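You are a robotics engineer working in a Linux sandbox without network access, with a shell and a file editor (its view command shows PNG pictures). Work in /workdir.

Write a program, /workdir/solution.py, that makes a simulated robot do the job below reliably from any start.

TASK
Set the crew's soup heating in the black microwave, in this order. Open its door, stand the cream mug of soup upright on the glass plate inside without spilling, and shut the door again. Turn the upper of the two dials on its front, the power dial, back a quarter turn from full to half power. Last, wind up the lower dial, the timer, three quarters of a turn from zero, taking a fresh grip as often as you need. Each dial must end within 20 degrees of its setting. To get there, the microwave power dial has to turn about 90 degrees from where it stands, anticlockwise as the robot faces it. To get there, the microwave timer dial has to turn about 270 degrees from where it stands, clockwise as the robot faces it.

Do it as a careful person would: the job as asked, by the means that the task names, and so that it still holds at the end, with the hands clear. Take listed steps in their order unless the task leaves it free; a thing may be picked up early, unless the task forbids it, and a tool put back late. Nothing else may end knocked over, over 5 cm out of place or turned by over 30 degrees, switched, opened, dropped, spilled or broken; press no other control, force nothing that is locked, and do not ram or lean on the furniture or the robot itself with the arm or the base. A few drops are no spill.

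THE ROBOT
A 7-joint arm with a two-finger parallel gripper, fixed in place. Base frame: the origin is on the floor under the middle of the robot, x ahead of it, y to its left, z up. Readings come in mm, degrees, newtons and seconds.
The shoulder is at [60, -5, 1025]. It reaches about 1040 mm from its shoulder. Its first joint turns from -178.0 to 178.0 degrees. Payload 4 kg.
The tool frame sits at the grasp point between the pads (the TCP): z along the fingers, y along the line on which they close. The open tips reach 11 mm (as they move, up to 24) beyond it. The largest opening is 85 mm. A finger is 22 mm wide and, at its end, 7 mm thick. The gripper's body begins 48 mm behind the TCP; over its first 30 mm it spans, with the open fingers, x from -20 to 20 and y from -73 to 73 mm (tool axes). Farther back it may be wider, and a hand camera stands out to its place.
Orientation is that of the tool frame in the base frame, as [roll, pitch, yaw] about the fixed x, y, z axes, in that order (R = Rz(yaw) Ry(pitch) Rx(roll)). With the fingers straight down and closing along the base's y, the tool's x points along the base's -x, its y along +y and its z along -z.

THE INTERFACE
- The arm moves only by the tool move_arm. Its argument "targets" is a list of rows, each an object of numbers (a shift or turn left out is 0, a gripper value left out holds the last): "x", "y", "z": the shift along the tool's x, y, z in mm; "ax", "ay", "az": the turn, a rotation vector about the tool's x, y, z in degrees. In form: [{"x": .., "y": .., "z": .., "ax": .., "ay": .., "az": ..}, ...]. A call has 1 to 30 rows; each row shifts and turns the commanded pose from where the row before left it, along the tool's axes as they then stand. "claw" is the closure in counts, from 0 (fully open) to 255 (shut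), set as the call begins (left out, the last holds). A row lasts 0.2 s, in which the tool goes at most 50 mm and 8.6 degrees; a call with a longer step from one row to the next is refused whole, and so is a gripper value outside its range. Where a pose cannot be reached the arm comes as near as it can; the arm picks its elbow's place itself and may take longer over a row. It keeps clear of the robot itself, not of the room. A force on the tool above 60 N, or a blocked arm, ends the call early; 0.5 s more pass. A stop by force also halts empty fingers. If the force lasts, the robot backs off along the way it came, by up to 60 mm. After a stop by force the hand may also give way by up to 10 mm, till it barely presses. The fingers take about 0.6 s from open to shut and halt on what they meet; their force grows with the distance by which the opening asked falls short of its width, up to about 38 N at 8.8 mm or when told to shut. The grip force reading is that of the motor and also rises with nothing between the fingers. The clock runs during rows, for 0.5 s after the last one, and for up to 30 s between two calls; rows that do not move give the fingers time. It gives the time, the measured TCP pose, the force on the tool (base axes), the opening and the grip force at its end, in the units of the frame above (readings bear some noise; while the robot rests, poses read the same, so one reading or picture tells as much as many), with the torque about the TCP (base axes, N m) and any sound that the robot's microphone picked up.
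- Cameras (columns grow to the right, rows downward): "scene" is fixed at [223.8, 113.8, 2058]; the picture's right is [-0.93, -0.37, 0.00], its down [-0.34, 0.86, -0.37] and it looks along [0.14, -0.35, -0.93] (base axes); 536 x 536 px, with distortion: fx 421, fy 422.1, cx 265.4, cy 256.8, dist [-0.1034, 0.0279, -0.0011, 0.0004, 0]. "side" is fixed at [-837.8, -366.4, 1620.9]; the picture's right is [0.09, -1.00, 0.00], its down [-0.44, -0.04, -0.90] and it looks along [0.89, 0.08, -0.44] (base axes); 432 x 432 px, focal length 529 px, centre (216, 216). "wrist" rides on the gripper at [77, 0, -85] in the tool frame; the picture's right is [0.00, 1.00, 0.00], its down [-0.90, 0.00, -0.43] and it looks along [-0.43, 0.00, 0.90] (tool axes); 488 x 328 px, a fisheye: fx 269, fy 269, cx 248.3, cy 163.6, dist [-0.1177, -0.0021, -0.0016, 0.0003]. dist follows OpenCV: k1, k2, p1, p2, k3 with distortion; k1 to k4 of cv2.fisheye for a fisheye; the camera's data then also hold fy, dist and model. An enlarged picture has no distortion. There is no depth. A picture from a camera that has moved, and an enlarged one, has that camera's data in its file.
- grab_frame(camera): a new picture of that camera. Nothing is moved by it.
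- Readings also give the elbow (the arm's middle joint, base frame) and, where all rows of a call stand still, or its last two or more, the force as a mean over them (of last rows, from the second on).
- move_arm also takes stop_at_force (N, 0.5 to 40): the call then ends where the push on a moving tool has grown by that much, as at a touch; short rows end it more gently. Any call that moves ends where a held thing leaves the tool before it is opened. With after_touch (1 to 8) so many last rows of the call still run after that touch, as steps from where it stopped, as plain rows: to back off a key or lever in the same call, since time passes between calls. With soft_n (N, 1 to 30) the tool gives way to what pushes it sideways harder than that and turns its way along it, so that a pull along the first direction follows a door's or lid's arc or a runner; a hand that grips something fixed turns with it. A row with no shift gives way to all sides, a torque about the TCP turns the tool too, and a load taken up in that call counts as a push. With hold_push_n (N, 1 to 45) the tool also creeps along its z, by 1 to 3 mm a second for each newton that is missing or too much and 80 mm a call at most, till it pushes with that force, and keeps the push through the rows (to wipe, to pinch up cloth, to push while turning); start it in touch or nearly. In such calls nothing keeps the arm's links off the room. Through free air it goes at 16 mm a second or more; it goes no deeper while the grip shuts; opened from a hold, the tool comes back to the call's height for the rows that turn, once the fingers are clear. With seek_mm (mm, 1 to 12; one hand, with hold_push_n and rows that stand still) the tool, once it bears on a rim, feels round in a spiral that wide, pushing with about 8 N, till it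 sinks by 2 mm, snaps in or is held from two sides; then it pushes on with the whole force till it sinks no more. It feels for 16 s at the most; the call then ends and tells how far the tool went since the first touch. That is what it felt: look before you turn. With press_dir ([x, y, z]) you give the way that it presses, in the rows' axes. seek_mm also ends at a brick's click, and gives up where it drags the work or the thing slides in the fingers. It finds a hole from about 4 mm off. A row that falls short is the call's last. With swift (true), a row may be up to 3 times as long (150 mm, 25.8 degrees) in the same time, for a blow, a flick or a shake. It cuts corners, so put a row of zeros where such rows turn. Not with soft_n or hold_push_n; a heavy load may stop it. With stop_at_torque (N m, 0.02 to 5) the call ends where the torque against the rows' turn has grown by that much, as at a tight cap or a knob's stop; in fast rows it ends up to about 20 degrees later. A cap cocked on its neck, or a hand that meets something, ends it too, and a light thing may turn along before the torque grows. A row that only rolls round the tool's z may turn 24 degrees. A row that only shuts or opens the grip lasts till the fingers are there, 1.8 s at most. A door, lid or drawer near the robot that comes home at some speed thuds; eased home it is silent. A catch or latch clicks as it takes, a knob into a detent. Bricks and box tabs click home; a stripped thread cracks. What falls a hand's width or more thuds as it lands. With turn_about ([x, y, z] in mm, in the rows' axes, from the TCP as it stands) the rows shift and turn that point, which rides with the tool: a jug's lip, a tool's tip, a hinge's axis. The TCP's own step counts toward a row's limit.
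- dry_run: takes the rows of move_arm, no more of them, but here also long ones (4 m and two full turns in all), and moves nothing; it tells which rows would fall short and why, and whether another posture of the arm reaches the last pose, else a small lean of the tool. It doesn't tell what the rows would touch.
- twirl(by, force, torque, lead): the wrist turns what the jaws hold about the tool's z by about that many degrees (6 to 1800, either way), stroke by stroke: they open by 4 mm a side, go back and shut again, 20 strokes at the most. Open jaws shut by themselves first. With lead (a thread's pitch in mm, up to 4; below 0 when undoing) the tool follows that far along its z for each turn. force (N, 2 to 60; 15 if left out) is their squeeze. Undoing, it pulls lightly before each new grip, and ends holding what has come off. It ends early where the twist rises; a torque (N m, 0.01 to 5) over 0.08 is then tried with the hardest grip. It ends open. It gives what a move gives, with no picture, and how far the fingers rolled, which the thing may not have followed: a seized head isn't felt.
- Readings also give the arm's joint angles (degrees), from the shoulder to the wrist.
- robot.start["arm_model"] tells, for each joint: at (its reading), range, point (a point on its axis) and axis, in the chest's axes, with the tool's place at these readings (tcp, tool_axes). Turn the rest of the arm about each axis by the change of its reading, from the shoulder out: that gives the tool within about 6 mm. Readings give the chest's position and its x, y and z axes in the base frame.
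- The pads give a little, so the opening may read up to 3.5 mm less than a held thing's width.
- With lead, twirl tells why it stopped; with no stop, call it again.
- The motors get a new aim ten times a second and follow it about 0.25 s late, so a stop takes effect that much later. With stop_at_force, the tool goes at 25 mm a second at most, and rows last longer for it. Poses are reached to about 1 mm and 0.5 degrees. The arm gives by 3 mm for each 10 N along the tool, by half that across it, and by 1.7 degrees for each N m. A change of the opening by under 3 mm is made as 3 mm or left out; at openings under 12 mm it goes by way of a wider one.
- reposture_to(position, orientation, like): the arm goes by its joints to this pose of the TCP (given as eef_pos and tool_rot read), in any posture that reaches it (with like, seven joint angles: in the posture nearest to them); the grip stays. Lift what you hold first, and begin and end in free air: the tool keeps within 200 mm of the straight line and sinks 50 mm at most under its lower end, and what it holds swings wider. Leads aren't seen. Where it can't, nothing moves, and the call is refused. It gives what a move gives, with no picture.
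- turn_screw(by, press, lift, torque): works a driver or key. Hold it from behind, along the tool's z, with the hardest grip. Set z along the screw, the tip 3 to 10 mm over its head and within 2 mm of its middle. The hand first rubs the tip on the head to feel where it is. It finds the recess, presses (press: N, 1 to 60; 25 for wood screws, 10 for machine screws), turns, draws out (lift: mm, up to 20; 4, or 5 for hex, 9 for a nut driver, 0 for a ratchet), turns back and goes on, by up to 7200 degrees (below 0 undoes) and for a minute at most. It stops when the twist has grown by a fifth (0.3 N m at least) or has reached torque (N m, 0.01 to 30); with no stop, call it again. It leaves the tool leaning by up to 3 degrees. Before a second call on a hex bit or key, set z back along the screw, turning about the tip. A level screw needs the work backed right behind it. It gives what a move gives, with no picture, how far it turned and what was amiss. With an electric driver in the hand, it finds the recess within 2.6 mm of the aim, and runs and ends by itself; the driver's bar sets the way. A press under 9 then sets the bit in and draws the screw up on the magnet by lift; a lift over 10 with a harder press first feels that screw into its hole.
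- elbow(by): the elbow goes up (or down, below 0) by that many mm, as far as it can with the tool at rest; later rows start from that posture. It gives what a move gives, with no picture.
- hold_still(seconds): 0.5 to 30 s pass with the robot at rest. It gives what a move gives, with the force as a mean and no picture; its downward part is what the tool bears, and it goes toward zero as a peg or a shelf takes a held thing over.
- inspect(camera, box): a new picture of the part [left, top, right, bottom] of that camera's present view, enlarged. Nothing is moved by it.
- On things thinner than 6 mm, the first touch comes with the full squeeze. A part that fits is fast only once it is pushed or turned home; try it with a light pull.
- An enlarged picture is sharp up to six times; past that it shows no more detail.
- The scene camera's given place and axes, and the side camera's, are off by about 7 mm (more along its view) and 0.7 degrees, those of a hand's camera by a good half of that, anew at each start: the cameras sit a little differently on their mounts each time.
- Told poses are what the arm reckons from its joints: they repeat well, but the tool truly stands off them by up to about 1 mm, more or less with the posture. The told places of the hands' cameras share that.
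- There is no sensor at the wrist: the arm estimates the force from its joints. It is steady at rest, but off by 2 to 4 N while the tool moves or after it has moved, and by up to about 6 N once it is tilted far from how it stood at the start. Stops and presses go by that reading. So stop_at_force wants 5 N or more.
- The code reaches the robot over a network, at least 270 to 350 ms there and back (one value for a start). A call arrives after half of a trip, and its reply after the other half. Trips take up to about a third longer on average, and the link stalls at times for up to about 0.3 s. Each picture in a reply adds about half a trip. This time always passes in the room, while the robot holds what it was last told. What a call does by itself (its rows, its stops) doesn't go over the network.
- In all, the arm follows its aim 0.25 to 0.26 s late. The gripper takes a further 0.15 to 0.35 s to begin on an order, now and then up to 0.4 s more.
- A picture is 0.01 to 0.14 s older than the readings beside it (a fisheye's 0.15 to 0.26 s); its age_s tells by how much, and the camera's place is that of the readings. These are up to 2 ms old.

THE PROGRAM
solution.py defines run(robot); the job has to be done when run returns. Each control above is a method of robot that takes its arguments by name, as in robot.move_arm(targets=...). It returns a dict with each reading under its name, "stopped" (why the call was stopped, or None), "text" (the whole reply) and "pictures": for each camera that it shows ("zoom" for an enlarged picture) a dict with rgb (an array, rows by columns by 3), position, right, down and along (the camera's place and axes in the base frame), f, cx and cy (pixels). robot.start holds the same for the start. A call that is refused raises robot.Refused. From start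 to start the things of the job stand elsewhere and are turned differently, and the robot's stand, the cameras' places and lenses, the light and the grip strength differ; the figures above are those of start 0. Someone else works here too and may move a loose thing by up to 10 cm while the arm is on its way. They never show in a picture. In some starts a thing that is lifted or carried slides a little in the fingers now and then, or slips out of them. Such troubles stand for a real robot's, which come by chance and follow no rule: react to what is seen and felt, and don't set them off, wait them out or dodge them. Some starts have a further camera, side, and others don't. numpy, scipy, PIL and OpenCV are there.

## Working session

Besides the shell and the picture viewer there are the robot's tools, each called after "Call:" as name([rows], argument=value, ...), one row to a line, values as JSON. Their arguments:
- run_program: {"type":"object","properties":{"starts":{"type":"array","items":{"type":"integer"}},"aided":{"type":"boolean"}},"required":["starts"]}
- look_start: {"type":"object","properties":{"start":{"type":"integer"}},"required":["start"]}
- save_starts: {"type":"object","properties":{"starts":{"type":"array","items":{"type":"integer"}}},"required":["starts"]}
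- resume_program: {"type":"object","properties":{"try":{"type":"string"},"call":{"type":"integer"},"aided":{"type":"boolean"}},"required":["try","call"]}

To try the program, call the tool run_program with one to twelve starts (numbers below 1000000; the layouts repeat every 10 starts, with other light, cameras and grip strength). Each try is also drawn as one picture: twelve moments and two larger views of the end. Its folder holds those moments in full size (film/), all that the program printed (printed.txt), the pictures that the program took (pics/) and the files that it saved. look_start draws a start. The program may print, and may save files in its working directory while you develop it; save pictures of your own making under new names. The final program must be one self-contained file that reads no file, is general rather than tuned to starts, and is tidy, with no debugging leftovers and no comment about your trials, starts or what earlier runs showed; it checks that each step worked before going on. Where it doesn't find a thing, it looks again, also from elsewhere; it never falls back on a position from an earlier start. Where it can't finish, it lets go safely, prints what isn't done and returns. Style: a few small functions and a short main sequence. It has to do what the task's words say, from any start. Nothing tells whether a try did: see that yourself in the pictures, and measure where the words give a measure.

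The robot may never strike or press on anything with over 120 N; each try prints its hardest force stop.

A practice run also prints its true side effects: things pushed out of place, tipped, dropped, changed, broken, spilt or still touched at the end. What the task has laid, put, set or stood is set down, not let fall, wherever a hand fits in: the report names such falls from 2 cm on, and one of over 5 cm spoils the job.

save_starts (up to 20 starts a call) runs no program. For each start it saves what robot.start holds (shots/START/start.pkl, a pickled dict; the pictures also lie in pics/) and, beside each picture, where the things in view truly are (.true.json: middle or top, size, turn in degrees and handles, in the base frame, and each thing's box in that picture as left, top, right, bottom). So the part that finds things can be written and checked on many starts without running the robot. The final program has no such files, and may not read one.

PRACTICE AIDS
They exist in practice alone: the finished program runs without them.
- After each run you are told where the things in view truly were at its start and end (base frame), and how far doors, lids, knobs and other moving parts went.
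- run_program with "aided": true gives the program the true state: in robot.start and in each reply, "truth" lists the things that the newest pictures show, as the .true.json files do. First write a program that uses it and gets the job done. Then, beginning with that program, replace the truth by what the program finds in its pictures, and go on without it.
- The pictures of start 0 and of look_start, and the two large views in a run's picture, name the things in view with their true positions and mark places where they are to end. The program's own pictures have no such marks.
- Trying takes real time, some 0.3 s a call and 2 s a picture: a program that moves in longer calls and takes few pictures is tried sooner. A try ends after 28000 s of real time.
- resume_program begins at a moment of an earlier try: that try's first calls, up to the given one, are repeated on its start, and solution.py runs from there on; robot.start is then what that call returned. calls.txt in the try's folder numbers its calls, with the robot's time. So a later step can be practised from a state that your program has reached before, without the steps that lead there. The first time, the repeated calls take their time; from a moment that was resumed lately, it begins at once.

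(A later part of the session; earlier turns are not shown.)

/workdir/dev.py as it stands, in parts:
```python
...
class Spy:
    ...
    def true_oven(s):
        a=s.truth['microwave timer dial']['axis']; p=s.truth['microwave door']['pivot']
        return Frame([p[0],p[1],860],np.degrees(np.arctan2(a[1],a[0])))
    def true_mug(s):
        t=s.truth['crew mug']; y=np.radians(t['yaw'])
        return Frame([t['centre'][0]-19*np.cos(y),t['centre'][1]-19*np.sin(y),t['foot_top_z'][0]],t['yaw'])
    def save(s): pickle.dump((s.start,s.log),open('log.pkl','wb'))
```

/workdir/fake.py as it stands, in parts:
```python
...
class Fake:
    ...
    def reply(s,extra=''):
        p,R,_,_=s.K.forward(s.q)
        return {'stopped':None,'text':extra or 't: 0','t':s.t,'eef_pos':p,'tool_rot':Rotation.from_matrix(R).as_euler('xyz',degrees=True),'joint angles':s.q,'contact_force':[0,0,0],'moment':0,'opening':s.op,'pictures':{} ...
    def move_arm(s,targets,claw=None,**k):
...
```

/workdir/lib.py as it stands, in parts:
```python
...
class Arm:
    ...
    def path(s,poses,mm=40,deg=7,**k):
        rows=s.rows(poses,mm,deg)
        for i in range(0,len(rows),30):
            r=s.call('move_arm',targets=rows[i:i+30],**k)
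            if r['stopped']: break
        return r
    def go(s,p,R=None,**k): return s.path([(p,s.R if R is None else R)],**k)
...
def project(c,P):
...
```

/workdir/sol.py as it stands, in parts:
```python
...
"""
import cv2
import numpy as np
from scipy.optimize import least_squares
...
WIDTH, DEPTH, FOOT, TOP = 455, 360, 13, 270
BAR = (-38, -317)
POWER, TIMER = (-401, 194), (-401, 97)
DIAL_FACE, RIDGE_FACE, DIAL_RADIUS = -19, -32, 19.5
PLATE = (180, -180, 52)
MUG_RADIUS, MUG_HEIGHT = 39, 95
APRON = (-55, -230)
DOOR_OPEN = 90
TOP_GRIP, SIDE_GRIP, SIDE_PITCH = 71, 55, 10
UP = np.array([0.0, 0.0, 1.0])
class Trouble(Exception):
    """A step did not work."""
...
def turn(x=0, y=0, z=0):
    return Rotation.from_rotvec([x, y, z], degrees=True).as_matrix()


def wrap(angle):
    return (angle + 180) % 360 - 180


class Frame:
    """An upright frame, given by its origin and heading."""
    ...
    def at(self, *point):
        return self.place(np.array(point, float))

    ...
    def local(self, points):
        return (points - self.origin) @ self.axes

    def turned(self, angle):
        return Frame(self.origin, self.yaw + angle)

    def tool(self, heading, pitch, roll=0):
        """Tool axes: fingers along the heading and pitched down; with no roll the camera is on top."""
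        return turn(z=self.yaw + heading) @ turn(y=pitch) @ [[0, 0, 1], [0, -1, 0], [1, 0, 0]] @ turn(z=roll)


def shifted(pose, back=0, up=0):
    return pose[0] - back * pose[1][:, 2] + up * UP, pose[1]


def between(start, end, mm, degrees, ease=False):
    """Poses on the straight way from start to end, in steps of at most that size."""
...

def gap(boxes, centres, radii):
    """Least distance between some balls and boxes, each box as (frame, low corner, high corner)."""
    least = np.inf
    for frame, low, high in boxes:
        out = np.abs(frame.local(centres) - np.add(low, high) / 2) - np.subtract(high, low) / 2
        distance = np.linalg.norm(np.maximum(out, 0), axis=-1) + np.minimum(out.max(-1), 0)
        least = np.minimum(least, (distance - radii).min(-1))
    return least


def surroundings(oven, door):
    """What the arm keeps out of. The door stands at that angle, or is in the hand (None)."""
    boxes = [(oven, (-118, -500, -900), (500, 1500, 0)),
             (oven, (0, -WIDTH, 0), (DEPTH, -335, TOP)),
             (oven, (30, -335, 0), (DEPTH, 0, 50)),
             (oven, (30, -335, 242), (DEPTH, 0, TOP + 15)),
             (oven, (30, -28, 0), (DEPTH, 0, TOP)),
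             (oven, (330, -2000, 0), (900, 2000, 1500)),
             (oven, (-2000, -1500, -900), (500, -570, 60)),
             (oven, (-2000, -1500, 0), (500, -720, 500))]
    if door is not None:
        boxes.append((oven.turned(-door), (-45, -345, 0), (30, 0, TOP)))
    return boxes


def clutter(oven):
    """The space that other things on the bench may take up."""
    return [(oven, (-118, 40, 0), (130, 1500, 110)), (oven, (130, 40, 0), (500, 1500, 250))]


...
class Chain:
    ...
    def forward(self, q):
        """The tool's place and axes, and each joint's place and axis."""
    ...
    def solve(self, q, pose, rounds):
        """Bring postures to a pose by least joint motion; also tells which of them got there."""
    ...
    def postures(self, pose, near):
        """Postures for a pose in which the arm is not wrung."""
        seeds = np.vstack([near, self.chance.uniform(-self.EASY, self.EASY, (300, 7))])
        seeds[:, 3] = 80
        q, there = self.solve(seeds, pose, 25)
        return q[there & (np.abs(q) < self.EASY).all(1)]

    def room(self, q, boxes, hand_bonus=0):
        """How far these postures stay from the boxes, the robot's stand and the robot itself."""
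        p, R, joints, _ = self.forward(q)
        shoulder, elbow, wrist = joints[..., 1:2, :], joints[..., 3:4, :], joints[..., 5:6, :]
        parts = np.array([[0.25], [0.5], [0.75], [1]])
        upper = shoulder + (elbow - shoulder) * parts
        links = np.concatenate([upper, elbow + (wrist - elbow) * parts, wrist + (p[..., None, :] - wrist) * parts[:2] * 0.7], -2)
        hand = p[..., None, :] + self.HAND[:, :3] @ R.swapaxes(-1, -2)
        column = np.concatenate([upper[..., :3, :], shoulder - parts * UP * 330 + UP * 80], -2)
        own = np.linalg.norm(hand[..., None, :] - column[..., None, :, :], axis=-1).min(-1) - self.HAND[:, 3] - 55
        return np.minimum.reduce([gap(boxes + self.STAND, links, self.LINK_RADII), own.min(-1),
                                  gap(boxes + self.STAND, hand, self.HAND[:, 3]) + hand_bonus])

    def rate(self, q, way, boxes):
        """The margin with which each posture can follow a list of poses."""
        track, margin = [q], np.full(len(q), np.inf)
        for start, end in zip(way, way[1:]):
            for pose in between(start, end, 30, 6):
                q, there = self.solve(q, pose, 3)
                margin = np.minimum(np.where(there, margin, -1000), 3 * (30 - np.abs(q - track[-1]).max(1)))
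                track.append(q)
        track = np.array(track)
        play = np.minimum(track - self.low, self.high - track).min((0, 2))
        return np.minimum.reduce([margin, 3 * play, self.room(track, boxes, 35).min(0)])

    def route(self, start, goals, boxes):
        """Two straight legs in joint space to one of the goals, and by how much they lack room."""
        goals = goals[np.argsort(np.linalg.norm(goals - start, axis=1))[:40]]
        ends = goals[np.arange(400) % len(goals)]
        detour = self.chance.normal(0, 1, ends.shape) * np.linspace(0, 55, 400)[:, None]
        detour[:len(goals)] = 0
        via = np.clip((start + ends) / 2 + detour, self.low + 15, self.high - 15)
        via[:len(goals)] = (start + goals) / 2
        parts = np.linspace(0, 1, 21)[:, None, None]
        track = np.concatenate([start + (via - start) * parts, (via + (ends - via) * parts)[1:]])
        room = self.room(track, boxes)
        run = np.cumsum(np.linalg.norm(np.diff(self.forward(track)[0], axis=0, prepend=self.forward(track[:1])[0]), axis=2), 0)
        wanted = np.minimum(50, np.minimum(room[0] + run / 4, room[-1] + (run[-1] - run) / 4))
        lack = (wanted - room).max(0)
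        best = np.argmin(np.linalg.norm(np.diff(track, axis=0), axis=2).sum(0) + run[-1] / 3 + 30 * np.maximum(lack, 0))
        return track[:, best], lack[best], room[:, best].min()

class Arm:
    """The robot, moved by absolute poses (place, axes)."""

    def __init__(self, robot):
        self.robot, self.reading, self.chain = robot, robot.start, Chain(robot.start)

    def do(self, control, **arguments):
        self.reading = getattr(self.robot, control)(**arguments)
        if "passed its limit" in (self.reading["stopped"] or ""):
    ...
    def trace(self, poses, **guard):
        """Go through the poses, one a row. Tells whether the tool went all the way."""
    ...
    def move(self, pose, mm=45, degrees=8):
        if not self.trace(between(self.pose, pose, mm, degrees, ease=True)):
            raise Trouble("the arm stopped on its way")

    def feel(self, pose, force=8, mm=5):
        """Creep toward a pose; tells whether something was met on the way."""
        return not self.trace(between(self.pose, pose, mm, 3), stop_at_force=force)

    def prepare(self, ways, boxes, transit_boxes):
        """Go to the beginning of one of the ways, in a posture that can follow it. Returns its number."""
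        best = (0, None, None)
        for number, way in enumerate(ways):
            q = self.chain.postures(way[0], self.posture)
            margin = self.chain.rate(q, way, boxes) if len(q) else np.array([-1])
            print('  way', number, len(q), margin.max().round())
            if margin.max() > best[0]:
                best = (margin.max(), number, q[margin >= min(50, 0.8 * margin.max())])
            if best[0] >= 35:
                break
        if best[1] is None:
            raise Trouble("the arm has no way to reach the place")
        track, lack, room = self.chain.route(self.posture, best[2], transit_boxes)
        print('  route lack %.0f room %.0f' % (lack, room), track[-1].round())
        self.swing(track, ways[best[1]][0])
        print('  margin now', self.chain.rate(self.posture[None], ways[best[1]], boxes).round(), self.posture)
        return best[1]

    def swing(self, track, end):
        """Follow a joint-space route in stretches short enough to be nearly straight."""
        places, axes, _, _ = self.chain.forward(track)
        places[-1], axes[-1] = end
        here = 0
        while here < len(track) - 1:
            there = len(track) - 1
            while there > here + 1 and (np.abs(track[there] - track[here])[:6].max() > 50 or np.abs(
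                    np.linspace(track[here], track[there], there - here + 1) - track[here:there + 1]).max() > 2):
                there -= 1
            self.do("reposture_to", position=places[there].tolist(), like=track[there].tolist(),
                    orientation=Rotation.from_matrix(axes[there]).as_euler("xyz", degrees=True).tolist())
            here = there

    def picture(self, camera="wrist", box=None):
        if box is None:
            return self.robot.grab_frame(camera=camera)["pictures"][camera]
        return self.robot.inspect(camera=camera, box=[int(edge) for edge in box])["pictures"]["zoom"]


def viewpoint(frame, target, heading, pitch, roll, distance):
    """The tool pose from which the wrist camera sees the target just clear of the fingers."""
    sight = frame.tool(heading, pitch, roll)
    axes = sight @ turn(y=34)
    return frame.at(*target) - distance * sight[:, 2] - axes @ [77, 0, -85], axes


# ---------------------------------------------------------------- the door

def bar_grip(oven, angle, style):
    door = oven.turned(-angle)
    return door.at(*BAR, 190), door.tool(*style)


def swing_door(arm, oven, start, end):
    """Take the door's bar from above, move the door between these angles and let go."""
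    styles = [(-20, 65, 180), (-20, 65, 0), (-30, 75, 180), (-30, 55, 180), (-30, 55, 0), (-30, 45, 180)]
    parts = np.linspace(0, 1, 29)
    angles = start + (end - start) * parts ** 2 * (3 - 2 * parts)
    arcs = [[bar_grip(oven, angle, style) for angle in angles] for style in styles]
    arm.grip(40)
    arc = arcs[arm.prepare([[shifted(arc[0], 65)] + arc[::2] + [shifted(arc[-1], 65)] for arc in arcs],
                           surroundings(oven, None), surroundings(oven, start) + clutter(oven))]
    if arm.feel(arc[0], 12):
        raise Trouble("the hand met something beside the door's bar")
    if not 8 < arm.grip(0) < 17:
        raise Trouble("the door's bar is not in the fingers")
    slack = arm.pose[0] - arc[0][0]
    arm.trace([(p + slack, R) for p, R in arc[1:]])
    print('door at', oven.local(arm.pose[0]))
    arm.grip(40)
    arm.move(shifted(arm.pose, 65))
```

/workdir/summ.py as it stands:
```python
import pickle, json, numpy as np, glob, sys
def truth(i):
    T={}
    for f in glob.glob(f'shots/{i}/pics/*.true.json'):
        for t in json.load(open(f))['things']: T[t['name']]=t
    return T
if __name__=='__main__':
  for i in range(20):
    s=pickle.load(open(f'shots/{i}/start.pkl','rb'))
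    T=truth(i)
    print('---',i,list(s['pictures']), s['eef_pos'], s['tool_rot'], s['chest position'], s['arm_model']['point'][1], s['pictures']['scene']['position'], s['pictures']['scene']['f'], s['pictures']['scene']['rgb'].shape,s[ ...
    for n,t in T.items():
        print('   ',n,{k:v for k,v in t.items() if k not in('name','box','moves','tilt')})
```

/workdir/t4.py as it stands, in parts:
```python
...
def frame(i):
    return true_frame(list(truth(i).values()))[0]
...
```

```bash
cd /workdir && python3 - <<'E'
s=open('sol.py').read()
s=s[:s.index('def viewpoint(')]
s=s.replace("TOP_GRIP, SIDE_GRIP, SIDE_PITCH = 71, 55, 10","TOP_GRIP, SIDE_GRIP, SIDE_PITCH = 71, 55, 5")
s+='''def viewpoint(frame, target, heading, pitch, roll, distance):
    """The tool pose from which the wrist camera sees the target just clear of the fingers."""
    sight = frame.tool(heading, pitch, roll)
    axes = sight @ turn(y=20)
    return frame.at(*target) - distance * sight[:, 2] - axes @ [77, 0, -85], axes


def look_at(arm, oven, door, target, heading, pitch, roll, distance):
    """Bring the wrist camera to about that view of the target."""
    boxes = surroundings(oven, door) + clutter(oven)
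    changes = [(0, 0), (-15, 0), (15, 0), (0, 12), (15, 12), (-15, 12), (0, -12), (-30, 0), (30, 0)]
    arm.prepare([[viewpoint(oven, target, heading + left, pitch + down, roll, distance)] for left, down in changes],
                boxes, boxes)


# ---------------------------------------------------------------- the door

def bar_grip(oven, angle, style):
    door = oven.turned(-angle)
    return door.at(*BAR, 190), door.tool(*style)


def swing_door(arm, oven, start, end):
    """Take the door's bar from above and move the door between these angles."""
    styles = [(-20, 65), (-10, 65), (0, 65), (-20, 57), (-10, 72), (-30, 65), (-30, 72), (-30, 57)]
    parts = np.linspace(0, 1, 29)
    angles = start + (end - start) * parts ** 2 * (3 - 2 * parts)
    arcs = [[bar_grip(oven, angle, style) for angle in angles] for style in styles]
    arm.grip(40)
    arc = arcs[arm.prepare([[shifted(arc[0], 65)] + arc[::2] + [shifted(arc[-1], 65)] for arc in arcs],
                           surroundings(oven, None), surroundings(oven, start) + clutter(oven))]
    if arm.feel(arc[0], 12):
        raise Trouble("the hand met something beside the door's bar")
    if not 8 < arm.grip(0) < 17:
        raise Trouble("the door's bar is not in the fingers")
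    slack = arm.pose[0] - arc[0][0]
    arm.trace([(p + slack, R) for p, R in arc[1:]])
    print('door at', oven.local(arm.pose[0]))
    if end == 0:
        arm.feel((arm.pose[0] + 8 * oven.axes[:, 0], arm.pose[1]), 20, 1)
    arm.grip(40)
    arm.move(shifted(arm.pose, 65))


# ---------------------------------------------------------------- the mug

def direction(start, end):
    return np.degrees(np.arctan2(end[1] - start[1], end[0] - start[0]))


def top_styles(arm, oven, mug):
    """Grips from above that keep the fingers off the handle, as (heading, pitch, heading at the apron)."""
    outward = direction(arm.chain.shoulder, mug.origin) - oven.yaw
    styles = []
    for pitch, aside, final in product((75, 65, 55, 45), range(-60, 61, 10), range(-90, 76, 15)):
        heading = outward + aside
        handle = wrap(mug.yaw - oven.yaw - heading)
        wrist = shifted((mug.at(0, 0, TOP_GRIP + 40), oven.tool(heading, pitch)), 310)[0]
        if not 46 < abs(handle) < 138 and np.linalg.norm(wrist - arm.chain.shoulder) < 715:
            askew = abs(wrap(final + handle - 15))
            cost = abs(aside) + 1.5 * abs(65 - pitch) + abs(final + 20) / 2 + 2 * max(askew - 15, 0) + 60 * (askew > 40)
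            styles.append((cost, (heading, pitch, final)))
    return [style for _, style in sorted(styles)[:60:2]]


def top_way(oven, mug, style):
    """Hover, grip, lift, over the door if it is in between, above the apron, stand, hover."""
    heading, pitch, final = style
    grip = mug.at(0, 0, TOP_GRIP), oven.tool(heading, pitch)
    stand = oven.at(*APRON, TOP_GRIP), oven.tool(final, pitch)
    high = TOP + 35 + TOP_GRIP
    over = [shifted(grip, 90, 50), (oven.at(-80, 130, high), oven.tool(0.7 * heading + 0.3 * final, pitch)),
            (oven.at(-80, -140, high), oven.tool(0.3 * heading + 0.7 * final, pitch)), shifted(stand, 0, 230)]
    return ([shifted(grip, 110), grip, shifted(grip, 0, 35)] + (over if oven.local(mug.origin)[1] > 0 else [])
            + [shifted(stand, 0, 35), stand, shifted(stand, 110)])


def side_styles(oven, mug):
    return [heading for heading in (15, 10, 20, 5, 25, 0, 30) if abs(wrap(mug.yaw - oven.yaw - heading)) < 46]


def side_way(oven, mug, heading):
    """Hover, before the mug, grip, lift, above the plate, stand, clear of the mug, out of the oven."""
    axes = oven.tool(heading, SIDE_PITCH)
    grip = mug.at(0, 0, SIDE_GRIP), axes
    stand = oven.at(PLATE[0] - 15, PLATE[1], PLATE[2] + SIDE_GRIP), axes
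    return [shifted(grip, 75, 75), shifted(grip, 70), grip, shifted(grip, 0, PLATE[2] + 16), shifted(stand, 0, 16),
            stand, shifted(stand, 65, -5), shifted(stand, 230, -15)]


def mug_box(mug):
    return [(mug, (-MUG_RADIUS, -MUG_RADIUS, 0), (MUG_RADIUS + 38, MUG_RADIUS, MUG_HEIGHT))]


def restage(arm, oven, mug):
    styles = top_styles(arm, oven, mug)
    boxes = surroundings(oven, DOOR_OPEN)
    style = styles[arm.prepare([top_way(oven, mug, style) for style in styles], boxes, boxes + clutter(oven) + mug_box(mug))]
    mug = see_mug(arm, oven, mug)
    print('style', style)
    hover, grip, lift, *carry, stand, away = top_way(oven, mug, style)
    arm.move(shifted(grip, 70))
    print('met', arm.feel(grip))
    arm.grip(0)
    see_held(arm)
    arm.move(lift, 10)
    see_held(arm)
    for pose in carry:
        arm.move(pose, 30, 6)
    see_held(arm)
    print('met', arm.feel(shifted(stand, 0, -5), 6, 2))
    arm.grip(85)
    arm.move(shifted(arm.pose, 110), 15)
    return Frame(oven.at(*APRON, 0), mug.yaw + style[2] - style[0])


def insert(arm, oven, mug):
    styles = side_styles(oven, mug)
    boxes = surroundings(oven, DOOR_OPEN)
    style = styles[arm.prepare([side_way(oven, mug, style) for style in styles], boxes, boxes + clutter(oven) + mug_box(mug))]
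    mug = see_mug(arm, oven, mug)
    hover, before, grip, lift, inside, stand, clear, away = side_way(oven, mug, style)
    arm.move(before)
    print('met', arm.feel(grip))
    arm.grip(0)
    see_held(arm)
    arm.move(lift, 15)
    see_held(arm)
    arm.move(inside, 20)
    see_held(arm)
    print('met', arm.feel(shifted(stand, 0, -5), 6, 2))
    arm.grip(85)
    arm.move(clear, 10)
    arm.move(away, 30)
    see_held(arm)


def load_mug(arm, oven):
    arm.grip(85)
    look_at(arm, oven, DOOR_OPEN, (60, 440, 50), direction(oven.local(arm.chain.shoulder), (60, 440)), 65, 0, 400)
    mug = see_mug(arm, oven, None)
    while oven.local(mug.origin)[1] > 0 or not side_styles(oven, mug):
        mug = see_mug(arm, oven, restage(arm, oven, mug))
    insert(arm, oven, mug)


# ---------------------------------------------------------------- the dials

def turn_dial(arm, oven, dial, start, end):
    """One stroke: take the dial's ridge with the hand rolled to start, roll to end, let go."""
    stroke = [(oven.at(DIAL_FACE - 27, *dial), oven.tool(0, 0, roll)) for roll in np.linspace(start, end, abs(end - start) // 10 + 1)]
    boxes = surroundings(oven, 0)[:-1]
    arm.grip(32)
    arm.prepare([[shifted(stroke[0], 45)] + stroke + [shifted(stroke[-1], 45)]], boxes, surroundings(oven, 0) + clutter(oven))
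    see_dial(arm)
    print('met', arm.feel(stroke[0]))
    arm.grip(0)
    slack = arm.pose[0] - stroke[0][0]
    arm.trace([(p + slack, R) for p, R in stroke[1:]], stop_at_torque=1.5)
    arm.grip(32)
    arm.move(shifted(arm.pose, 45))
    see_dial(arm)
'''
s=s.replace("import cv2\n","from itertools import product\n\nimport cv2\n")
open('sol.py','w').write(s)
E
cat > solution.py <<'E'
import sys; sys.path.insert(0,'/workdir')
from dev import *
from lib import project
def zoom(arm,c,P,mm):
    if c is None: return
    u,v=project(c,P); r=max(45,c['f']*mm/np.linalg.norm(P-c['position'])); H,W=c['rgb'].shape[:2]; r=min(r,H/2-1)
    u=np.clip(u,r,W-r); v=np.clip(v,r,H-r)
    arm.picture(box=[u-r,v-r,u+r,v+r])
def look(arm,oven):
    arm.grip(85)
    for target,h,p,r,d,mm in [((0,-228,135),10,45,0,400,260),((0,-385,140),0,20,0,260,140),((0,-385,140),-25,30,-90,280,140),((0,-385,140),25,40,90,280,140)]:
        look_at(arm,oven,0,target,h,p,r,d)
        zoom(arm,arm.picture(),oven.at(*target),mm)
def run(robot):
    spy=Spy(robot); arm=Arm(spy); oven=spy.oven=spy.true_oven()
    def see_mug(arm,oven,guess):
        c=arm.picture(); m=spy.true_mug()
        if c is None and guess is not None: m=guess
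        zoom(arm,c,m.at(0,0,85),85); print('mug',oven.local(m.origin),wrap(m.yaw-oven.yaw),spy.truth['crew mug']['tilt']); return m
    def see_held(arm):
        arm.picture(box=[104,20,384,300]); t=spy.truth['crew mug']; print('held',oven.local(spy.true_mug().origin),t['tilt'])
    def see_dial(arm):
        arm.picture(box=[164,80,324,240]); print('dials',[spy.truth['microwave '+n]['now'] for n in('door','power dial','timer dial')])
    sol.see_mug,sol.see_held,sol.see_dial=see_mug,see_held,see_dial
    try:
        look(arm,oven)
        swing_door(arm,oven,0,DOOR_OPEN)
        load_mug(arm,oven)
        swing_door(arm,oven,DOOR_OPEN,0)
        turn_dial(arm,oven,POWER,0,-90)
        turn_dial(arm,oven,TIMER,0,90)
        turn_dial(arm,oven,TIMER,-90,90)
        look_at(arm,oven,0,(0,-385,140),0,20,0,260); zoom(arm,arm.picture(),oven.at(0,-385,140),140)
    finally: spy.save()
E
cat > t12.py <<'E'
from fake import *
import solution, io, contextlib, re
for i in map(int,sys.argv[1:]):
    f=Fake(i); b=io.StringIO(); t=time.time()
    try:
        with contextlib.redirect_stdout(b): solution.run(f)
    except Exception as e: print('EXC',repr(e))
    open(f'/tmp/fake{i}.txt','w').write(b.getvalue())
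    print(i,'t %.0f rep %d cpu %.0f'%(f.t,f.nrep,time.time()-t),' '.join(re.findall(r'margin now (\[\S*\])',b.getvalue())),'lack',re.findall(r'lack (\S*)',b.getvalue()),re.findall(r'style (.*)',b.getvalue()),'reach' in b.getvalue(), 'maxz %.0f'%f.K.forward(np.array(f.track))[0][:,2].max())
E
python3 t12.py 0 1 2 3 4 5 6 7 8 9
```

```text
0 t 237 rep 30 cpu 12 [88.] [63.] [88.] [104.] [36.] [86.] [54.] [44.] [36.] [56.] [58.] [58.] [73.] lack ['6', '-50', '-29', '-14', '0', '0', '57', '51', '27', '9', '1', '0', '0'] ['(np.float64(46.10584362166887), 65, -15)'] False maxz 1529
1 t 245 rep 32 cpu 13 [59.] [66.] [87.] [101.] [37.] [86.] [53.] [44.] [33.] [67.] [58.] [58.] [74.] lack ['46', '-9', '-29', '-17', '2', '0', '56', '51', '29', '26', '0', '0', '0'] ['(np.float64(48.87047343219366), 65, -15)'] False maxz 1313
2 t 241 rep 32 cpu 11 [78.] [120.] [107.] [102.] [49.] [89.] [41.] [47.] [49.] [60.] [58.] [58.] [135.] lack ['0', '-50', '-20', '-16', '0', '23', '0', '1', '0', '0', '0', '0', '0'] ['(np.float64(15.29969101658008), 65, 15)'] False maxz 1380
3 t 247 rep 33 cpu 12 [86.] [66.] [87.] [104.] [37.] [85.] [50.] [44.] [34.] [67.] [58.] [58.] [74.] lack ['52', '-36', '-29', '-17', '2', '0', '57', '51', '30', '26', '0', '0', '0'] ['(np.float64(36.47782667412631), 65, -15)'] False maxz 1338
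4 t 290 rep 40 cpu 21 [88.] [66.] [87.] [104.] [37.] [86.] [40.] [39.] [47.] [35.] [67.] [58.] [58.] [71.] lack ['32', '-50', '-29', '-14', '0', '0', '56', '0', '22', '30', '6', '0', '0', '0'] ['(np.float64(52.97001971674858), 45, -15)', '(np.float64(-21.41348303487713), 65, -90)'] False maxz 1529
5 t 221 rep 27 cpu 10 [145.] [67.] [114.] [104.] [47.] [88.] [49.] [47.] [41.] [67.] [58.] [53.] [57.] lack ['0', '-50', '-29', '-14', '0', '0', '0', '0', '28', '0', '0', '52', '0'] ['(np.float64(47.34685429282419), 65, -15)'] False maxz 1601
6 t 243 rep 32 cpu 10 [132.] [83.] [114.] [101.] [49.] [89.] [34.] [42.] [41.] [52.] [58.] [51.] [55.] lack ['0', '-50', '-29', '-16', '0', '23', '0', '0', '0', '2', '0', '53', '0'] ['(np.float64(29.584355026490417), 65, -90)'] False maxz 1430
7 t 241 rep 33 cpu 11 [86.] [66.] [87.] [104.] [37.] [86.] [40.] [47.] [36.] [56.] [58.] [58.] [73.] lack ['33', '-36', '-29', '-17', '2', '0', '55', '21', '41', '9', '1', '0', '0'] ['(np.float64(35.21195504338078), 65, 30)'] False maxz 1601
8 t 225 rep 26 cpu 9 [144.] [132.] [92.] [104.] [49.] [119.] [50.] [47.] [49.] [57.] [54.] [58.] [135.] lack ['0', '-50', '-29', '-16', '0', '0', '0', '0', '0', '0', '0', '0', '0'] ['(np.float64(45.49348602462409), 65, -15)'] False maxz 1298
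9 t 281 rep 37 cpu 16 [88.] [66.] [87.] [104.] [37.] [86.] [36.] [64.] [47.] [26.] [67.] [58.] [58.] [66.] lack ['42', '-50', '-29', '-14', '0', '0', '55', '0', '11', '64', '4', '0', '0', '0'] ['(np.float64(49.25707620216395), 65, 60)', '(np.float64(-51.426077348589175), 65, 45)'] False maxz 1529/workdir/sol.py:296: UserWarning: Gimbal lock detected. Setting third angle to zero since it is not possible to uniquely determine all angles.
  arm.prepare([[viewpoint(oven, target, heading + left, pitch + down, roll, distance)] for left, down in changes],
/workdir/dev.py:16: UserWarning: Gimbal lock detected. Setting third angle to zero since it is not possible to uniquely determine all angles.
  r=getattr(s.r,name)(**k); s.note(r); s.log.append((name,k,r))
/workdir/sol.py:438: UserWarning: Gimbal lock detected. Setting third angle to zero since it is not possible to uniquely determine all angles.
  arm.prepare([[shifted(stroke[0], 45)] + stroke + [shifted(stroke[-1], 45)]], boxes, surroundings(oven, 0) + clutter(oven))
```

```bash
cd /workdir && cut -c1-130 /tmp/fake0.txt | grep -v "'claw'" | head -150
```

```text
  way 0 98 90.0
  route lack 6 room -5 [ 11. -73.  46. 116.  50.  53.   2.]
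  2 repo t6 {} [-256.9   -6.   382.5] q [ 12 -34  33  97  12  75 -71] F [0 0 0] M 0 op 85.0 []
  3 repo t11 {} [-234.7 -269.4  312.1] q [ 11 -73  46 116  50  53   2] F [0 0 0] M 0 op 85.0 []
  margin now [88.] [ 10.6 -73.4  46.2 115.7  49.5  53.3   2.1]
  way 0 55 74.0
  route lack -50 room 100 [  13. -105.   81.  123.   92.   16.    6.]
  5 repo t14 {} [-159.3 -385.   151.9] q [  13 -105   81  123   92   16    6] F [0 0 0] M 0 op 85.0 []
  margin now [63.] [  12.8 -105.    81.   122.9   92.1   15.6    5.8]
  way 0 91 90.0
  route lack -29 room 79 [ 21. -77.  62. 116.  78.  48.  64.]
  7 repo t19 {} [-154.7 -360.6  226.9] q [ 21 -77  62 116  78  48  64] F [0 0 0] M 0 op 85.0 []
  margin now [88.] [ 20.9 -76.6  61.6 115.8  78.2  47.7  64. ]
  way 0 119 104.0
  route lack -14 room 64 [ 20. -54.  80.  98.  39.  42. -56.]
  9 repo t26 {} [-139.  -402.   251.7] q [ 20 -54  80  98  39  42 -56] F [0 0 0] M 0 op 85.0 []
  margin now [104.] [ 20.4 -54.5  79.9  98.   39.3  42.1 -56.2]
  way 0 133 31.0
  way 1 121 33.0
  way 2 113 15.0
  way 3 115 19.0
  way 4 104 29.0
  way 5 128 29.0
  way 6 119 42.0
  route lack 0 room -26 [  70.  -57.   71.   69. -104. -104.  139.]
 12 repo t31 {} [ -33.7 -376.2  552.6] q [ 29 -52  75  88  -8  11  -4] F [0 0 0] M 0 op 40.0 []
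 13 repo t34 {} [ -38.3 -475.1  667.7] q [ 38 -49  69  77 -56 -21  49] F [0 0 0] M 0 op 40.0 []
 14 repo t38 {} [  12.6 -456.1  398.9] q [ 57 -54  70  72 -85 -70 103] F [0 0 0] M 0 op 40.0 []
 15 repo t41 {} [ -55.4 -307.   251.8] q [  70  -57   71   69 -104 -104  139] F [0 0 0] M 0 op 40.0 []
  margin now [36.] [  70.   -56.9   71.2   68.7 -104.1 -103.7  138.7]
 16 move t45 {'targets': 13, 'stop_at_force': 12} [ -38. -317.  190.] q [  70  -62   74   74 -101  -99  136] F [0 0 0] M 0 op 40.0
 18 move t52 {'targets': 28} [-317.   38.  190.] q [  89  -11   98  106 -162  -89   20] F [0 0 0] M 0 op 12 []
door at [-317.   38.  190.]
 20 move t55 {'targets': 3} [-307.    55.4  251.8] q [  93  -12   99   94 -162 -101   20] F [0 0 0] M 0 op 40.0 []
  way 0 135 117.0
  route lack 0 room -26 [ 116.  -30.   95.   91. -122.  -49.  139.]
 22 repo t63 {} [-72.5 321.7 290.2] q [ 114  -29   95   91 -124  -52  133] F [0 0 0] M 0 op 85.0 []
 23 repo t65 {} [-70.1 341.2 298. ] q [ 116  -30   95   91 -122  -49  139] F [0 0 0] M 0 op 85.0 []
  margin now [86.] [ 115.6  -30.3   94.7   91.  -122.1  -49.2  139.1]
mug [-59.2 488.9   0. ] 82.0 0
  way 0 129 54.0
  route lack 57 room -7 [ 31.  45.  66.  70. -53.  67.  32.]
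 25 repo t68 {} [-41.5 255.4 419.1] q [ 69 -17  73 109 -78 -13 115] F [0 0 0] M 0 op 85.0 []
 26 repo t71 {} [-95.5 235.3 310.7] q [ 44  -9  62 119 -55   7 102] F [0 0 0] M 0 op 85.0 []
 27 repo t75 {} [-78.1 430.3 237. ] q [ 34  34  65  79 -53  55  46] F [0 0 0] M 0 op 85.0 []
 28 repo t76 {} [-91.4 455.4 170.7] q [ 31  45  66  70 -53  67  32] F [0 0 0] M 0 op 85.0 []
  margin now [54.] [ 31.1  44.5  66.   69.5 -52.6  67.3  31.6]
mug [-59.2 488.9   0. ] 82.0 0
style (np.float64(46.10584362166887), 65, -15)
 30 move t78 {'targets': 2} [-79.7 467.6 134.4] q [ 30  48  64  70 -55  64  33] F [0 0 0] M 0 op 85.0 []
 31 move t81 {'targets': 14, 'stop_at_force': 8} [-59.2 488.9  71. ] q [ 27  54  60  68 -60  60  34] F [0 0 0] M 0 op 85.0 []
met False
held [-59.2 488.9   0. ] 0
 34 move t85 {'targets': 6} [-59.2 488.9 106. ] q [ 26  53  62  65 -57  64  31] F [0 0 0] M 0 op 12 []
held [-59.2 488.9   0. ] 0
 36 move t87 {'targets': 6} [-85.6 461.5 202.6] q [ 29  44  66  63 -52  72  28] F [0 0 0] M 0 op 12 []
 37 move t91 {'targets': 19} [-80. 130. 376.] q [ 21  20  82  67 -35  88  34] F [0 0 0] M 0 op 12 []
 38 move t95 {'targets': 14} [ -80. -140.  376.] q [-10  19  83  69 -37  90  42] F [0 0 0] M 0 op 12 []
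 39 move t97 {'targets': 6} [ -55. -230.  301.] q [-21  28  83  76 -43  79  38] F [0 0 0] M 0 op 12 []
 40 move t100 {'targets': 10} [ -55. -230.  106.] q [-23  35  72 103 -59  53  57] F [0 0 0] M 0 op 12 []
held [-59.2 488.9   0. ] 0
 42 move t105 {'targets': 21, 'stop_at_force': 6} [ -55. -230.   66.] q [-26  38  67 107 -65  49  63] F [0 0 0] M 0 op 12 []
met False
 44 move t110 {'targets': 12} [ -99.9 -218.   165.7] q [-13  27  83 105 -48  57  52] F [0 0 0] M 0 op 85.0 []
mug [ -55. -230.    0.] 20.894156378331132 0
  way 0 61 47.0
  route lack 51 room -1 [ 20. -88.  95. 130.  14.  -0.  78.]
 46 repo t113 {} [-196.6 -233.3  168.9] q [ 11 -21 104 122 -37  39  62] F [0 0 0] M 0 op 85.0 []
 47 repo t117 {} [-159.2 -248.3  118.7] q [ 17 -68  98 128  -1  11  73] F [0 0 0] M 0 op 85.0 []
 48 repo t119 {} [-127.2 -249.3  136.5] q [ 20 -88  95 130  14   0  78] F [0 0 0] M 0 op 85.0 []
  margin now [44.] [ 20.  -88.2  95.1 130.2  13.7  -0.2  78.2]
mug [ -55. -230.    0.] 20.894156378331132 0
 50 move t120 {'targets': 3} [-122.4 -248.    61.1] q [ 20 -98 103 128  20   0  85] F [0 0 0] M 0 op 85.0 []
 51 move t124 {'targets': 14, 'stop_at_force': 8} [ -55. -230.   55.] q [ 32 -99 103 125  20  -9  84] F [0 0 0] M 0 op 85.0 []
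met False
held [-59.2 488.9   0. ] 0
 54 move t128 {'targets': 7} [ -55. -230.  123.] q [ 33 -89  97 126  13 -10  79] F [0 0 0] M 0 op 12 []
held [-59.2 488.9   0. ] 0
 56 move t132 {'targets': 17} [ 165. -180.  123.] q [ 65 -88  98 100  10 -15  77] F [0 0 0] M 0 op 12 []
held [-59.2 488.9   0. ] 0
 58 move t135 {'targets': 11, 'stop_at_force': 6} [ 165. -180.  102.] q [ 65 -91  98  99  12 -15  78] F [0 0 0] M 0 op 12 []
met False
 60 move t139 {'targets': 10} [ 102.5 -196.8  107.7] q [ 57 -90  98 109  12 -16  79] F [0 0 0] M 0 op 85.0 []
 61 move t142 {'targets': 9} [ -56.3 -239.3  112. ] q [ 32 -91  98 125  15  -7  80] F [0 0 0] M 0 op 85.0 []
held [-59.2 488.9   0. ] 0
  way 0 50 -5.0
  way 1 57 -3.0
  way 2 57 36.0
  route lack 27 room -13 [ -67.   14.  -79.   96.   27.  103. -148.]
 64 repo t147 {} [-196.2 -124.2  414. ] q [ 14 -66  49 119  16  28  19] F [0 0 0] M 0 op 40.0 []
 65 repo t151 {} [-312.1   54.4  379.1] q [ -4 -42   5 114  17  60 -36] F [0 0 0] M 0 op 40.0 []
 66 repo t155 {} [-315.8   89.6  273.9] q [ -40   -9  -43  103   23   85 -101] F [0 0 0] M 0 op 40.0 []
 67 repo t159 {} [-317.    65.5  248.9] q [ -67   14  -79   96   27  103 -148] F [0 0 0] M 0 op 40.0 []
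  margin now [36.] [ -67.2   14.2  -78.6   95.9   27.3  102.8 -147.7]
 68 move t162 {'targets': 13, 'stop_at_force': 12} [-317.   38.  190.] q [ -73   15  -79  107   29   92 -148] F [0 0 0] M 0 op 40.
 70 move t170 {'targets': 28} [ -38. -317.  190.] q [-111   74 -123   76   88  101  -15] F [0 0 0] M 0 op 12 []
door at [ -38. -317.  190.]
 71 move t173 {'targets': 9, 'stop_at_force': 20} [ -30. -317.  190.] q [-110   74 -122   75   88  101  -15] F [0 0 0] M 0 op 12 [
 73 move t175 {'targets': 3} [ -57.5 -317.   248.9] q [-111   68 -126   71   84  105  -13] F [0 0 0] M 0 op 40.0 []
  way 0 79 67.0
  route lack 9 room -6 [-150.  107. -113.  113.  104.   27.   -5.]
 75 repo t180 {} [-192.5 -406.3  396. ] q [-145   98 -149  100   76   58  -29] F [0 0 0] M 0 op 32.0 []
 76 repo t182 {} [-393.3 -418.   487.7] q [-160  111 -159  113   73   37  -36] F [0 0 0] M 0 op 32.0 []
 77 repo t186 {} [ -91. -401.  194.] q [-150  107 -113  113  104   27   -5] F [0 0 0] M 0 op 32.0 []
  margin now [56.] [-149.7  107.3 -112.7  112.6  103.8   27.2   -4.7]
dials [0.0, 180.0, 0.0]
 79 move t189 {'targets': 10, 'stop_at_force': 8} [ -46. -401.  194.] q [-143  107 -113  109  111   27   -9] F [0 0 0] M 0 op 32.0
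met False
 81 move t192 {'targets': 9, 'stop_at_torque': 1.5} [ -46. -401.  194.] q [-148   92  -96  109  134    8   47] F [0 0 0] M 0 op 12
 83 move t195 {'targets': 2} [ -91. -401.  194.] q [-155   90  -93  113  133    4   46] F [0 0 0] M 0 op 32.0 []
dials [0.0, 180.0, 0.0]
  way 0 64 58.0
  route lack 1 room 34 [-147.   75.  -56.  112.   81.  -37.    5.]
 86 repo t198 {} [-118.9 -389.3  133.7] q [-158   89  -76  112  108  -18   26] F [0 0 0] M 0 op 32.0 []
 87 repo t201 {} [ -91. -401.   97.] q [-147   75  -56  112   81  -37    5] F [0 0 0] M 0 op 32.0 []
  margin now [58.] [-147.3   74.9  -56.   111.8   80.5  -36.9    5.2]
dials [0.0, 180.0, 0.0]
 89 move t204 {'targets': 9, 'stop_at_force': 8} [ -46. -401.   97.] q [-141   76  -57  108   75  -36    8] F [0 0 0] M 0 op 32.0 
met False
 91 move t207 {'targets': 9, 'stop_at_torque': 1.5} [ -46. -401.   97.] q [-147   90  -75  108   71  -16  -67] F [0 0 0] M 0 op 12
 93 move t210 {'targets': 2} [ -91. -401.   97.] q [-154   94  -78  112   79  -10  -71] F [0 0 0] M 0 op 32.0 []
dials [0.0, 180.0, 0.0]
  way 0 63 58.0
  route lack 0 room 32 [-131.   60.  -28.  112.   74.  -64.   87.]
 96 repo t217 {} [-109.9 -394.   140.8] q [-151   67  -59  116   77  -35   21] F [0 0 0] M 0 op 32.0 []
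 97 repo t221 {} [ -91. -401.   97.] q [-131   60  -28  112   74  -64   87] F [0 0 0] M 0 op 32.0 []
  margin now [58.] [-131.5   60.3  -28.4  112.4   74.5  -63.7   87.1]
dials [0.0, 180.0, 0.0]
 99 move t224 {'targets': 9, 'stop_at_force': 8} [ -46. -401.   97.] q [-126   61  -30  109   70  -61   87] F [0 0 0] M 0 op 32.0 
met False
101 move t230 {'targets': 18, 'stop_at_torque': 1.5} [ -46. -401.   97.] q [-141   76  -57  108   75  -36  -82] F [0 0 0] M 0 op 1
103 move t232 {'targets': 2} [ -91. -401.   97.] q [-147   75  -56  112   81  -36  -85] F [0 0 0] M 0 op 32.0 []
dials [0.0, 180.0, 0.0]
  way 0 54 73.0
  route lack 0 room 32 [-141.   50.  -28.  121.   81.  -67.   -8.]
105 repo t237 {} [-159.3 -385.   151.9] q [-141   50  -28  121   81  -67   -8] F [0 0 0] M 0 op 32.0 []
  margin now [73.] [-140.7   50.4  -28.3  120.5   80.9  -66.6   -8.2]
```

```bash
cd /workdir && python3 - <<'E'
s=open('sol.py').read()
a=s.index('def gap('); b=s.index('def surroundings')
s=s[:a]+'''def gap(boxes, points):
    """Each point's distance from the nearest box, a box being (frame, low corner, high corner)."""
    least = np.inf
    for frame, low, high in boxes:
        out = np.abs(frame.local(points) - np.add(low, high) / 2) - np.subtract(high, low) / 2
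        least = np.minimum(least, np.linalg.norm(np.maximum(out, 0), axis=-1) + np.minimum(out.max(-1), 0))
    return least


'''+s[b:]
a=s.index('    def room('); b=s.index('class Arm')
s=s[:a]+'''    def room(self, q, boxes, hand_bonus=0):
        """Balls that fill the arm, and how far each stays from the boxes, the stand and the arm's own column."""
        p, R, joints, _ = self.forward(q)
        shoulder, elbow, wrist = joints[..., 1:2, :], joints[..., 3:4, :], joints[..., 5:6, :]
        parts = np.array([[0.25], [0.5], [0.75], [1]])
        upper = shoulder + (elbow - shoulder) * parts
        balls = np.concatenate([upper, elbow + (wrist - elbow) * parts, wrist + (p[..., None, :] - wrist) * parts[:2] * 0.7,
                                p[..., None, :] + self.HAND[:, :3] @ R.swapaxes(-1, -2)], -2)
        room = gap(boxes + self.STAND, balls)
        column = np.concatenate([upper[..., :3, :], shoulder - (parts * 330 - 80) * UP], -2)
        own = np.linalg.norm(balls[..., 10:, None, :] - column[..., None, :, :], axis=-1).min(-1) - 55
        room[..., 10:] = np.minimum(room[..., 10:] + hand_bonus, own)
        return balls, room - np.r_[self.LINK_RADII, self.HAND[:, 3]]

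    def rate(self, q, way, boxes):
        """The margin with which each posture can follow a list of poses."""
        track, margin = [q], np.full(len(q), np.inf)
        for start, end in zip(way, way[1:]):
            for pose in between(start, end, 30, 6):
                q, there = self.solve(q, pose, 3)
                margin = np.minimum(np.where(there, margin, -1000), 3 * (30 - np.abs(q - track[-1]).max(1)))
                track.append(q)
        track = np.array(track)
        play = np.minimum(track - self.low, self.high - track).min((0, 2))
        self.why = np.c_[margin, 3 * play, self.room(track, boxes, 35)[1].min(0)]
        return np.minimum.reduce([margin, 3 * play, self.room(track, boxes, 35)[1].min((0, 2))])

    def route(self, start, goals, boxes):
        """Two straight legs in joint space to one of the goals, bred to be short and roomy."""
        ends = goals[np.argsort(np.linalg.norm(goals - start, axis=1))[:60]]
        via = (start + ends) / 2
        parts = np.linspace(0, 1, 17)[:, None, None]
        for spread in (45, 35, 25, 15, 8, 0):
            track = np.concatenate([start + (via - start) * parts, (via + (ends - via) * parts)[1:]])
            balls, room = self.room(track, boxes)
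            run = np.cumsum(np.linalg.norm(np.diff(balls, axis=0, prepend=balls[:1]), axis=-1), 0)
            wanted = np.minimum(50, np.minimum(room[0] + run / 5, room[-1] + (run[-1] - run) / 5))
            lack = (wanted - room).max((0, 2))
            length = np.linalg.norm(np.diff(track, axis=0), axis=2).sum(0) + run[-1, :, 14] / 3
            order = np.argsort(length + 15 * np.maximum(lack - 8, 0))
            if spread == 0 or spread == 45 and lack[order[0]] < 8:
                k = np.unravel_index((wanted - room)[:, order[0]].argmax(), room[:, 0].shape)
                return track[:, order[0]], lack[order[0]], (int(k[0]), int(k[1]), int(room[k[0], order[0], k[1]]))
            parents = order[np.arange(300) % min(len(order), spread + 5)]
            noise = self.chance.normal(0, spread, (300, 7)) * (np.arange(300) >= 10)[:, None]
            via, ends = np.clip(via[parents] + noise, self.low + 15, self.high - 15), ends[parents]


'''+s[b:]
s=s.replace("print('  route lack %.0f room %.0f' % (lack, room), track[-1].round())","print('  route lack %.0f' % lack, room, track[-1].round())")
s=s.replace('''orientation=Rotation.from_matrix(axes[there]).as_euler("xyz", degrees=True).tolist())''','''orientation=euler(axes[there]))''')
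s=s.replace('''def wrap(angle)''','''def euler(axes):
    yaw = np.degrees(np.arctan2(axes[1, 0], axes[0, 0]))
    rest = turn(z=-yaw) @ axes
    return [float(np.degrees(np.arctan2(-rest[1, 2], rest[1, 1]))), float(np.degrees(np.arctan2(-rest[2, 0], rest[0, 0]))), float(yaw)]


def wrap(angle)''')
open('sol.py','w').write(s)
s=open('fake.py').read()
s=s.replace("Rotation.from_matrix(R).as_euler('xyz',degrees=True),'joint","euler(R),'joint")
open('fake.py','w').write(s)
E
cat > t13.py <<'E'
from fake import *
f=Fake(0); spy=Spy(f); oven=spy.true_oven(); K=f.K; print(K.low,K.high)
for D in (75,82,90):
  print('D',D)
  for st in [(-20, 65), (-10, 65), (0, 65), (-20, 57), (-10, 72), (-30, 65), (-30, 72), (-30, 57),(-35,50)]:
    out=[]
    for a,b in ((0,D),(D,0)):
        arc=[bar_grip(oven,x,st) for x in np.linspace(a,b,15)]; way=[shifted(arc[0],65)]+arc+[shifted(arc[-1],65)]
        q=K.postures(way[0],f.q); q=q[q[:,5]>0]; m=K.rate(q,way,surroundings(oven,None)); k=m.argmax()
        out.append('%3.0f/%2d why %2d %s'%(m.max(),(m>25).sum(),K.why[k].argmin(),q[k].round().astype(int)))
    print(st,*out,sep='   ')
E
python3 t13.py
```

```text
[-175. -126. -175.    2. -175. -117. -175.] [175. 126. 175. 145. 175. 117. 175.]
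D 75
(-20, 65)    49/16 why 18 [-36  27  67  80 -40  69  39]    43/ 1 why  1 [  69  -16   69  104   30  102 -142]
(-10, 65)    50/20 why 18 [-40  29  69  78 -47  75  54]    50/ 7 why 18 [  50  -13   53  107   29   97 -130]
(0, 65)    52/20 why 18 [-46  31  67  75 -51  81  65]    51/ 5 why  1 [  50  -17   46  110   32   98 -127]
(-20, 57)    53/16 why  1 [-30  21  70  92 -43  56  45]    37/ 2 why  1 [ -77   15  -81  101   33  105 -147]
(-10, 72)    40/27 why 18 [-44  35  68  67 -46  86  49]    40/14 why 18 [  38  -15   46  106   26   95 -124]
(-30, 65)    49/19 why 18 [-33  26  67  80 -34  66  25]    48/ 6 why  1 [  73  -12   82  101   27  101 -143]
(-30, 72)    42/26 why 18 [ 69 -56  73  69  74 102 -41]    42/ 4 why 18 [  52  -13   65  102   24   98 -139]
(-30, 57)    56/11 why  0 [-28  18  63  92 -29  48  23]    46/ 4 why  0 [ 40  53 122 100 -14  95 -65]
(-35, 50)    53/13 why  0 [-22  12  60 102 -16  32   7]    49/ 7 why  0 [ 36  60 119  98 -14  98 -68]
D 82
(-20, 65)    44/13 why  1 [-115   58 -112   77   77   95  -36]    36/ 2 why  1 [  87  -14   87  100   26  103 -149]
(-10, 65)    43/ 8 why  1 [-44  26  59  78 -41  71  50]    31/ 2 why  1 [  75  -11   74  103   27  100 -140]
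(0, 65)    44/ 5 why  1 [ 63 -66  56  75  79 102 -13]    37/ 2 why  5 [  56  -10   54  105   27   97 -131]
(-20, 57)    44/11 why  1 [-37  17  56  92 -35  51  39]    22/ 0 why  5 [ 42  58 125  98 -18 101 -62]
(-10, 72)    40/11 why 18 [ 67 -59  69  67  73 102 -19]    34/ 8 why  1 [-111   12 -108  100   25   97 -135]
(-30, 65)    38/11 why  1 [ 64 -57  68  80  78  98 -47]    38/ 1 why  1 [ 37  52 124  97 -20 104 -69]
(-30, 72)    42/10 why 18 [-107   55 -104   66   74  101  -41]    42/ 2 why 18 [ 41  45 124  99 -19 102 -72]
(-30, 57)    44/10 why  1 [-35  15  51  92 -22  46  17]    43/ 6 why  1 [ 40  53 117  95 -15 103 -77]
(-35, 50)    41/ 9 why  1 [-36  10  41 102  -5  31  -3]    40/ 7 why  1 [ 38  51 105  92  -9 104 -90]
D 90
(-20, 65)    25/ 1 why  1 [-42  23  54  80 -32  65  34]    -2/ 0 why  5 [ 43  52 120  93 -20 107 -77]
(-10, 65)    35/ 1 why  1 [-114   64 -119   75   81  100  -25]    -5/ 0 why  5 [  18    5   27   95   15   98 -136]
(0, 65)     8/ 0 why  1 [ 67 -71  48  75  87 110 -14]     9/ 0 why  1 [  99  -12   91   99   26  102 -145]
(-20, 57)    18/ 0 why  1 [-39  16  54  92 -33  51  38]    -5/ 0 why  5 [   8   13   18   90   15  104 -144]
(-10, 72)    24/ 0 why  1 [-49  31  56  67 -37  81  44]    36/ 2 why  1 [ -82   12  -83   95   21   99 -147]
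(-30, 65)    23/ 0 why  1 [-39  22  53  80 -25  62  18]    24/ 0 why  5 [ 40  48 114  91 -19 108 -89]
(-30, 72)    40/ 5 why  5 [ 70 -57  71  69  76 104 -41]    21/ 0 why  1 [ 38  50 124  94 -24 110 -79]
(-30, 57)    22/ 0 why  1 [-37  15  48  92 -19  46  15]    19/ 0 why  1 [ 37  53 110  88 -17 111 -90]
(-35, 50)    18/ 0 why  1 [-40   9  36 102  -2  31  -5]    17/ 0 why  1 [  34   46   92   84   -8  111 -108]
```

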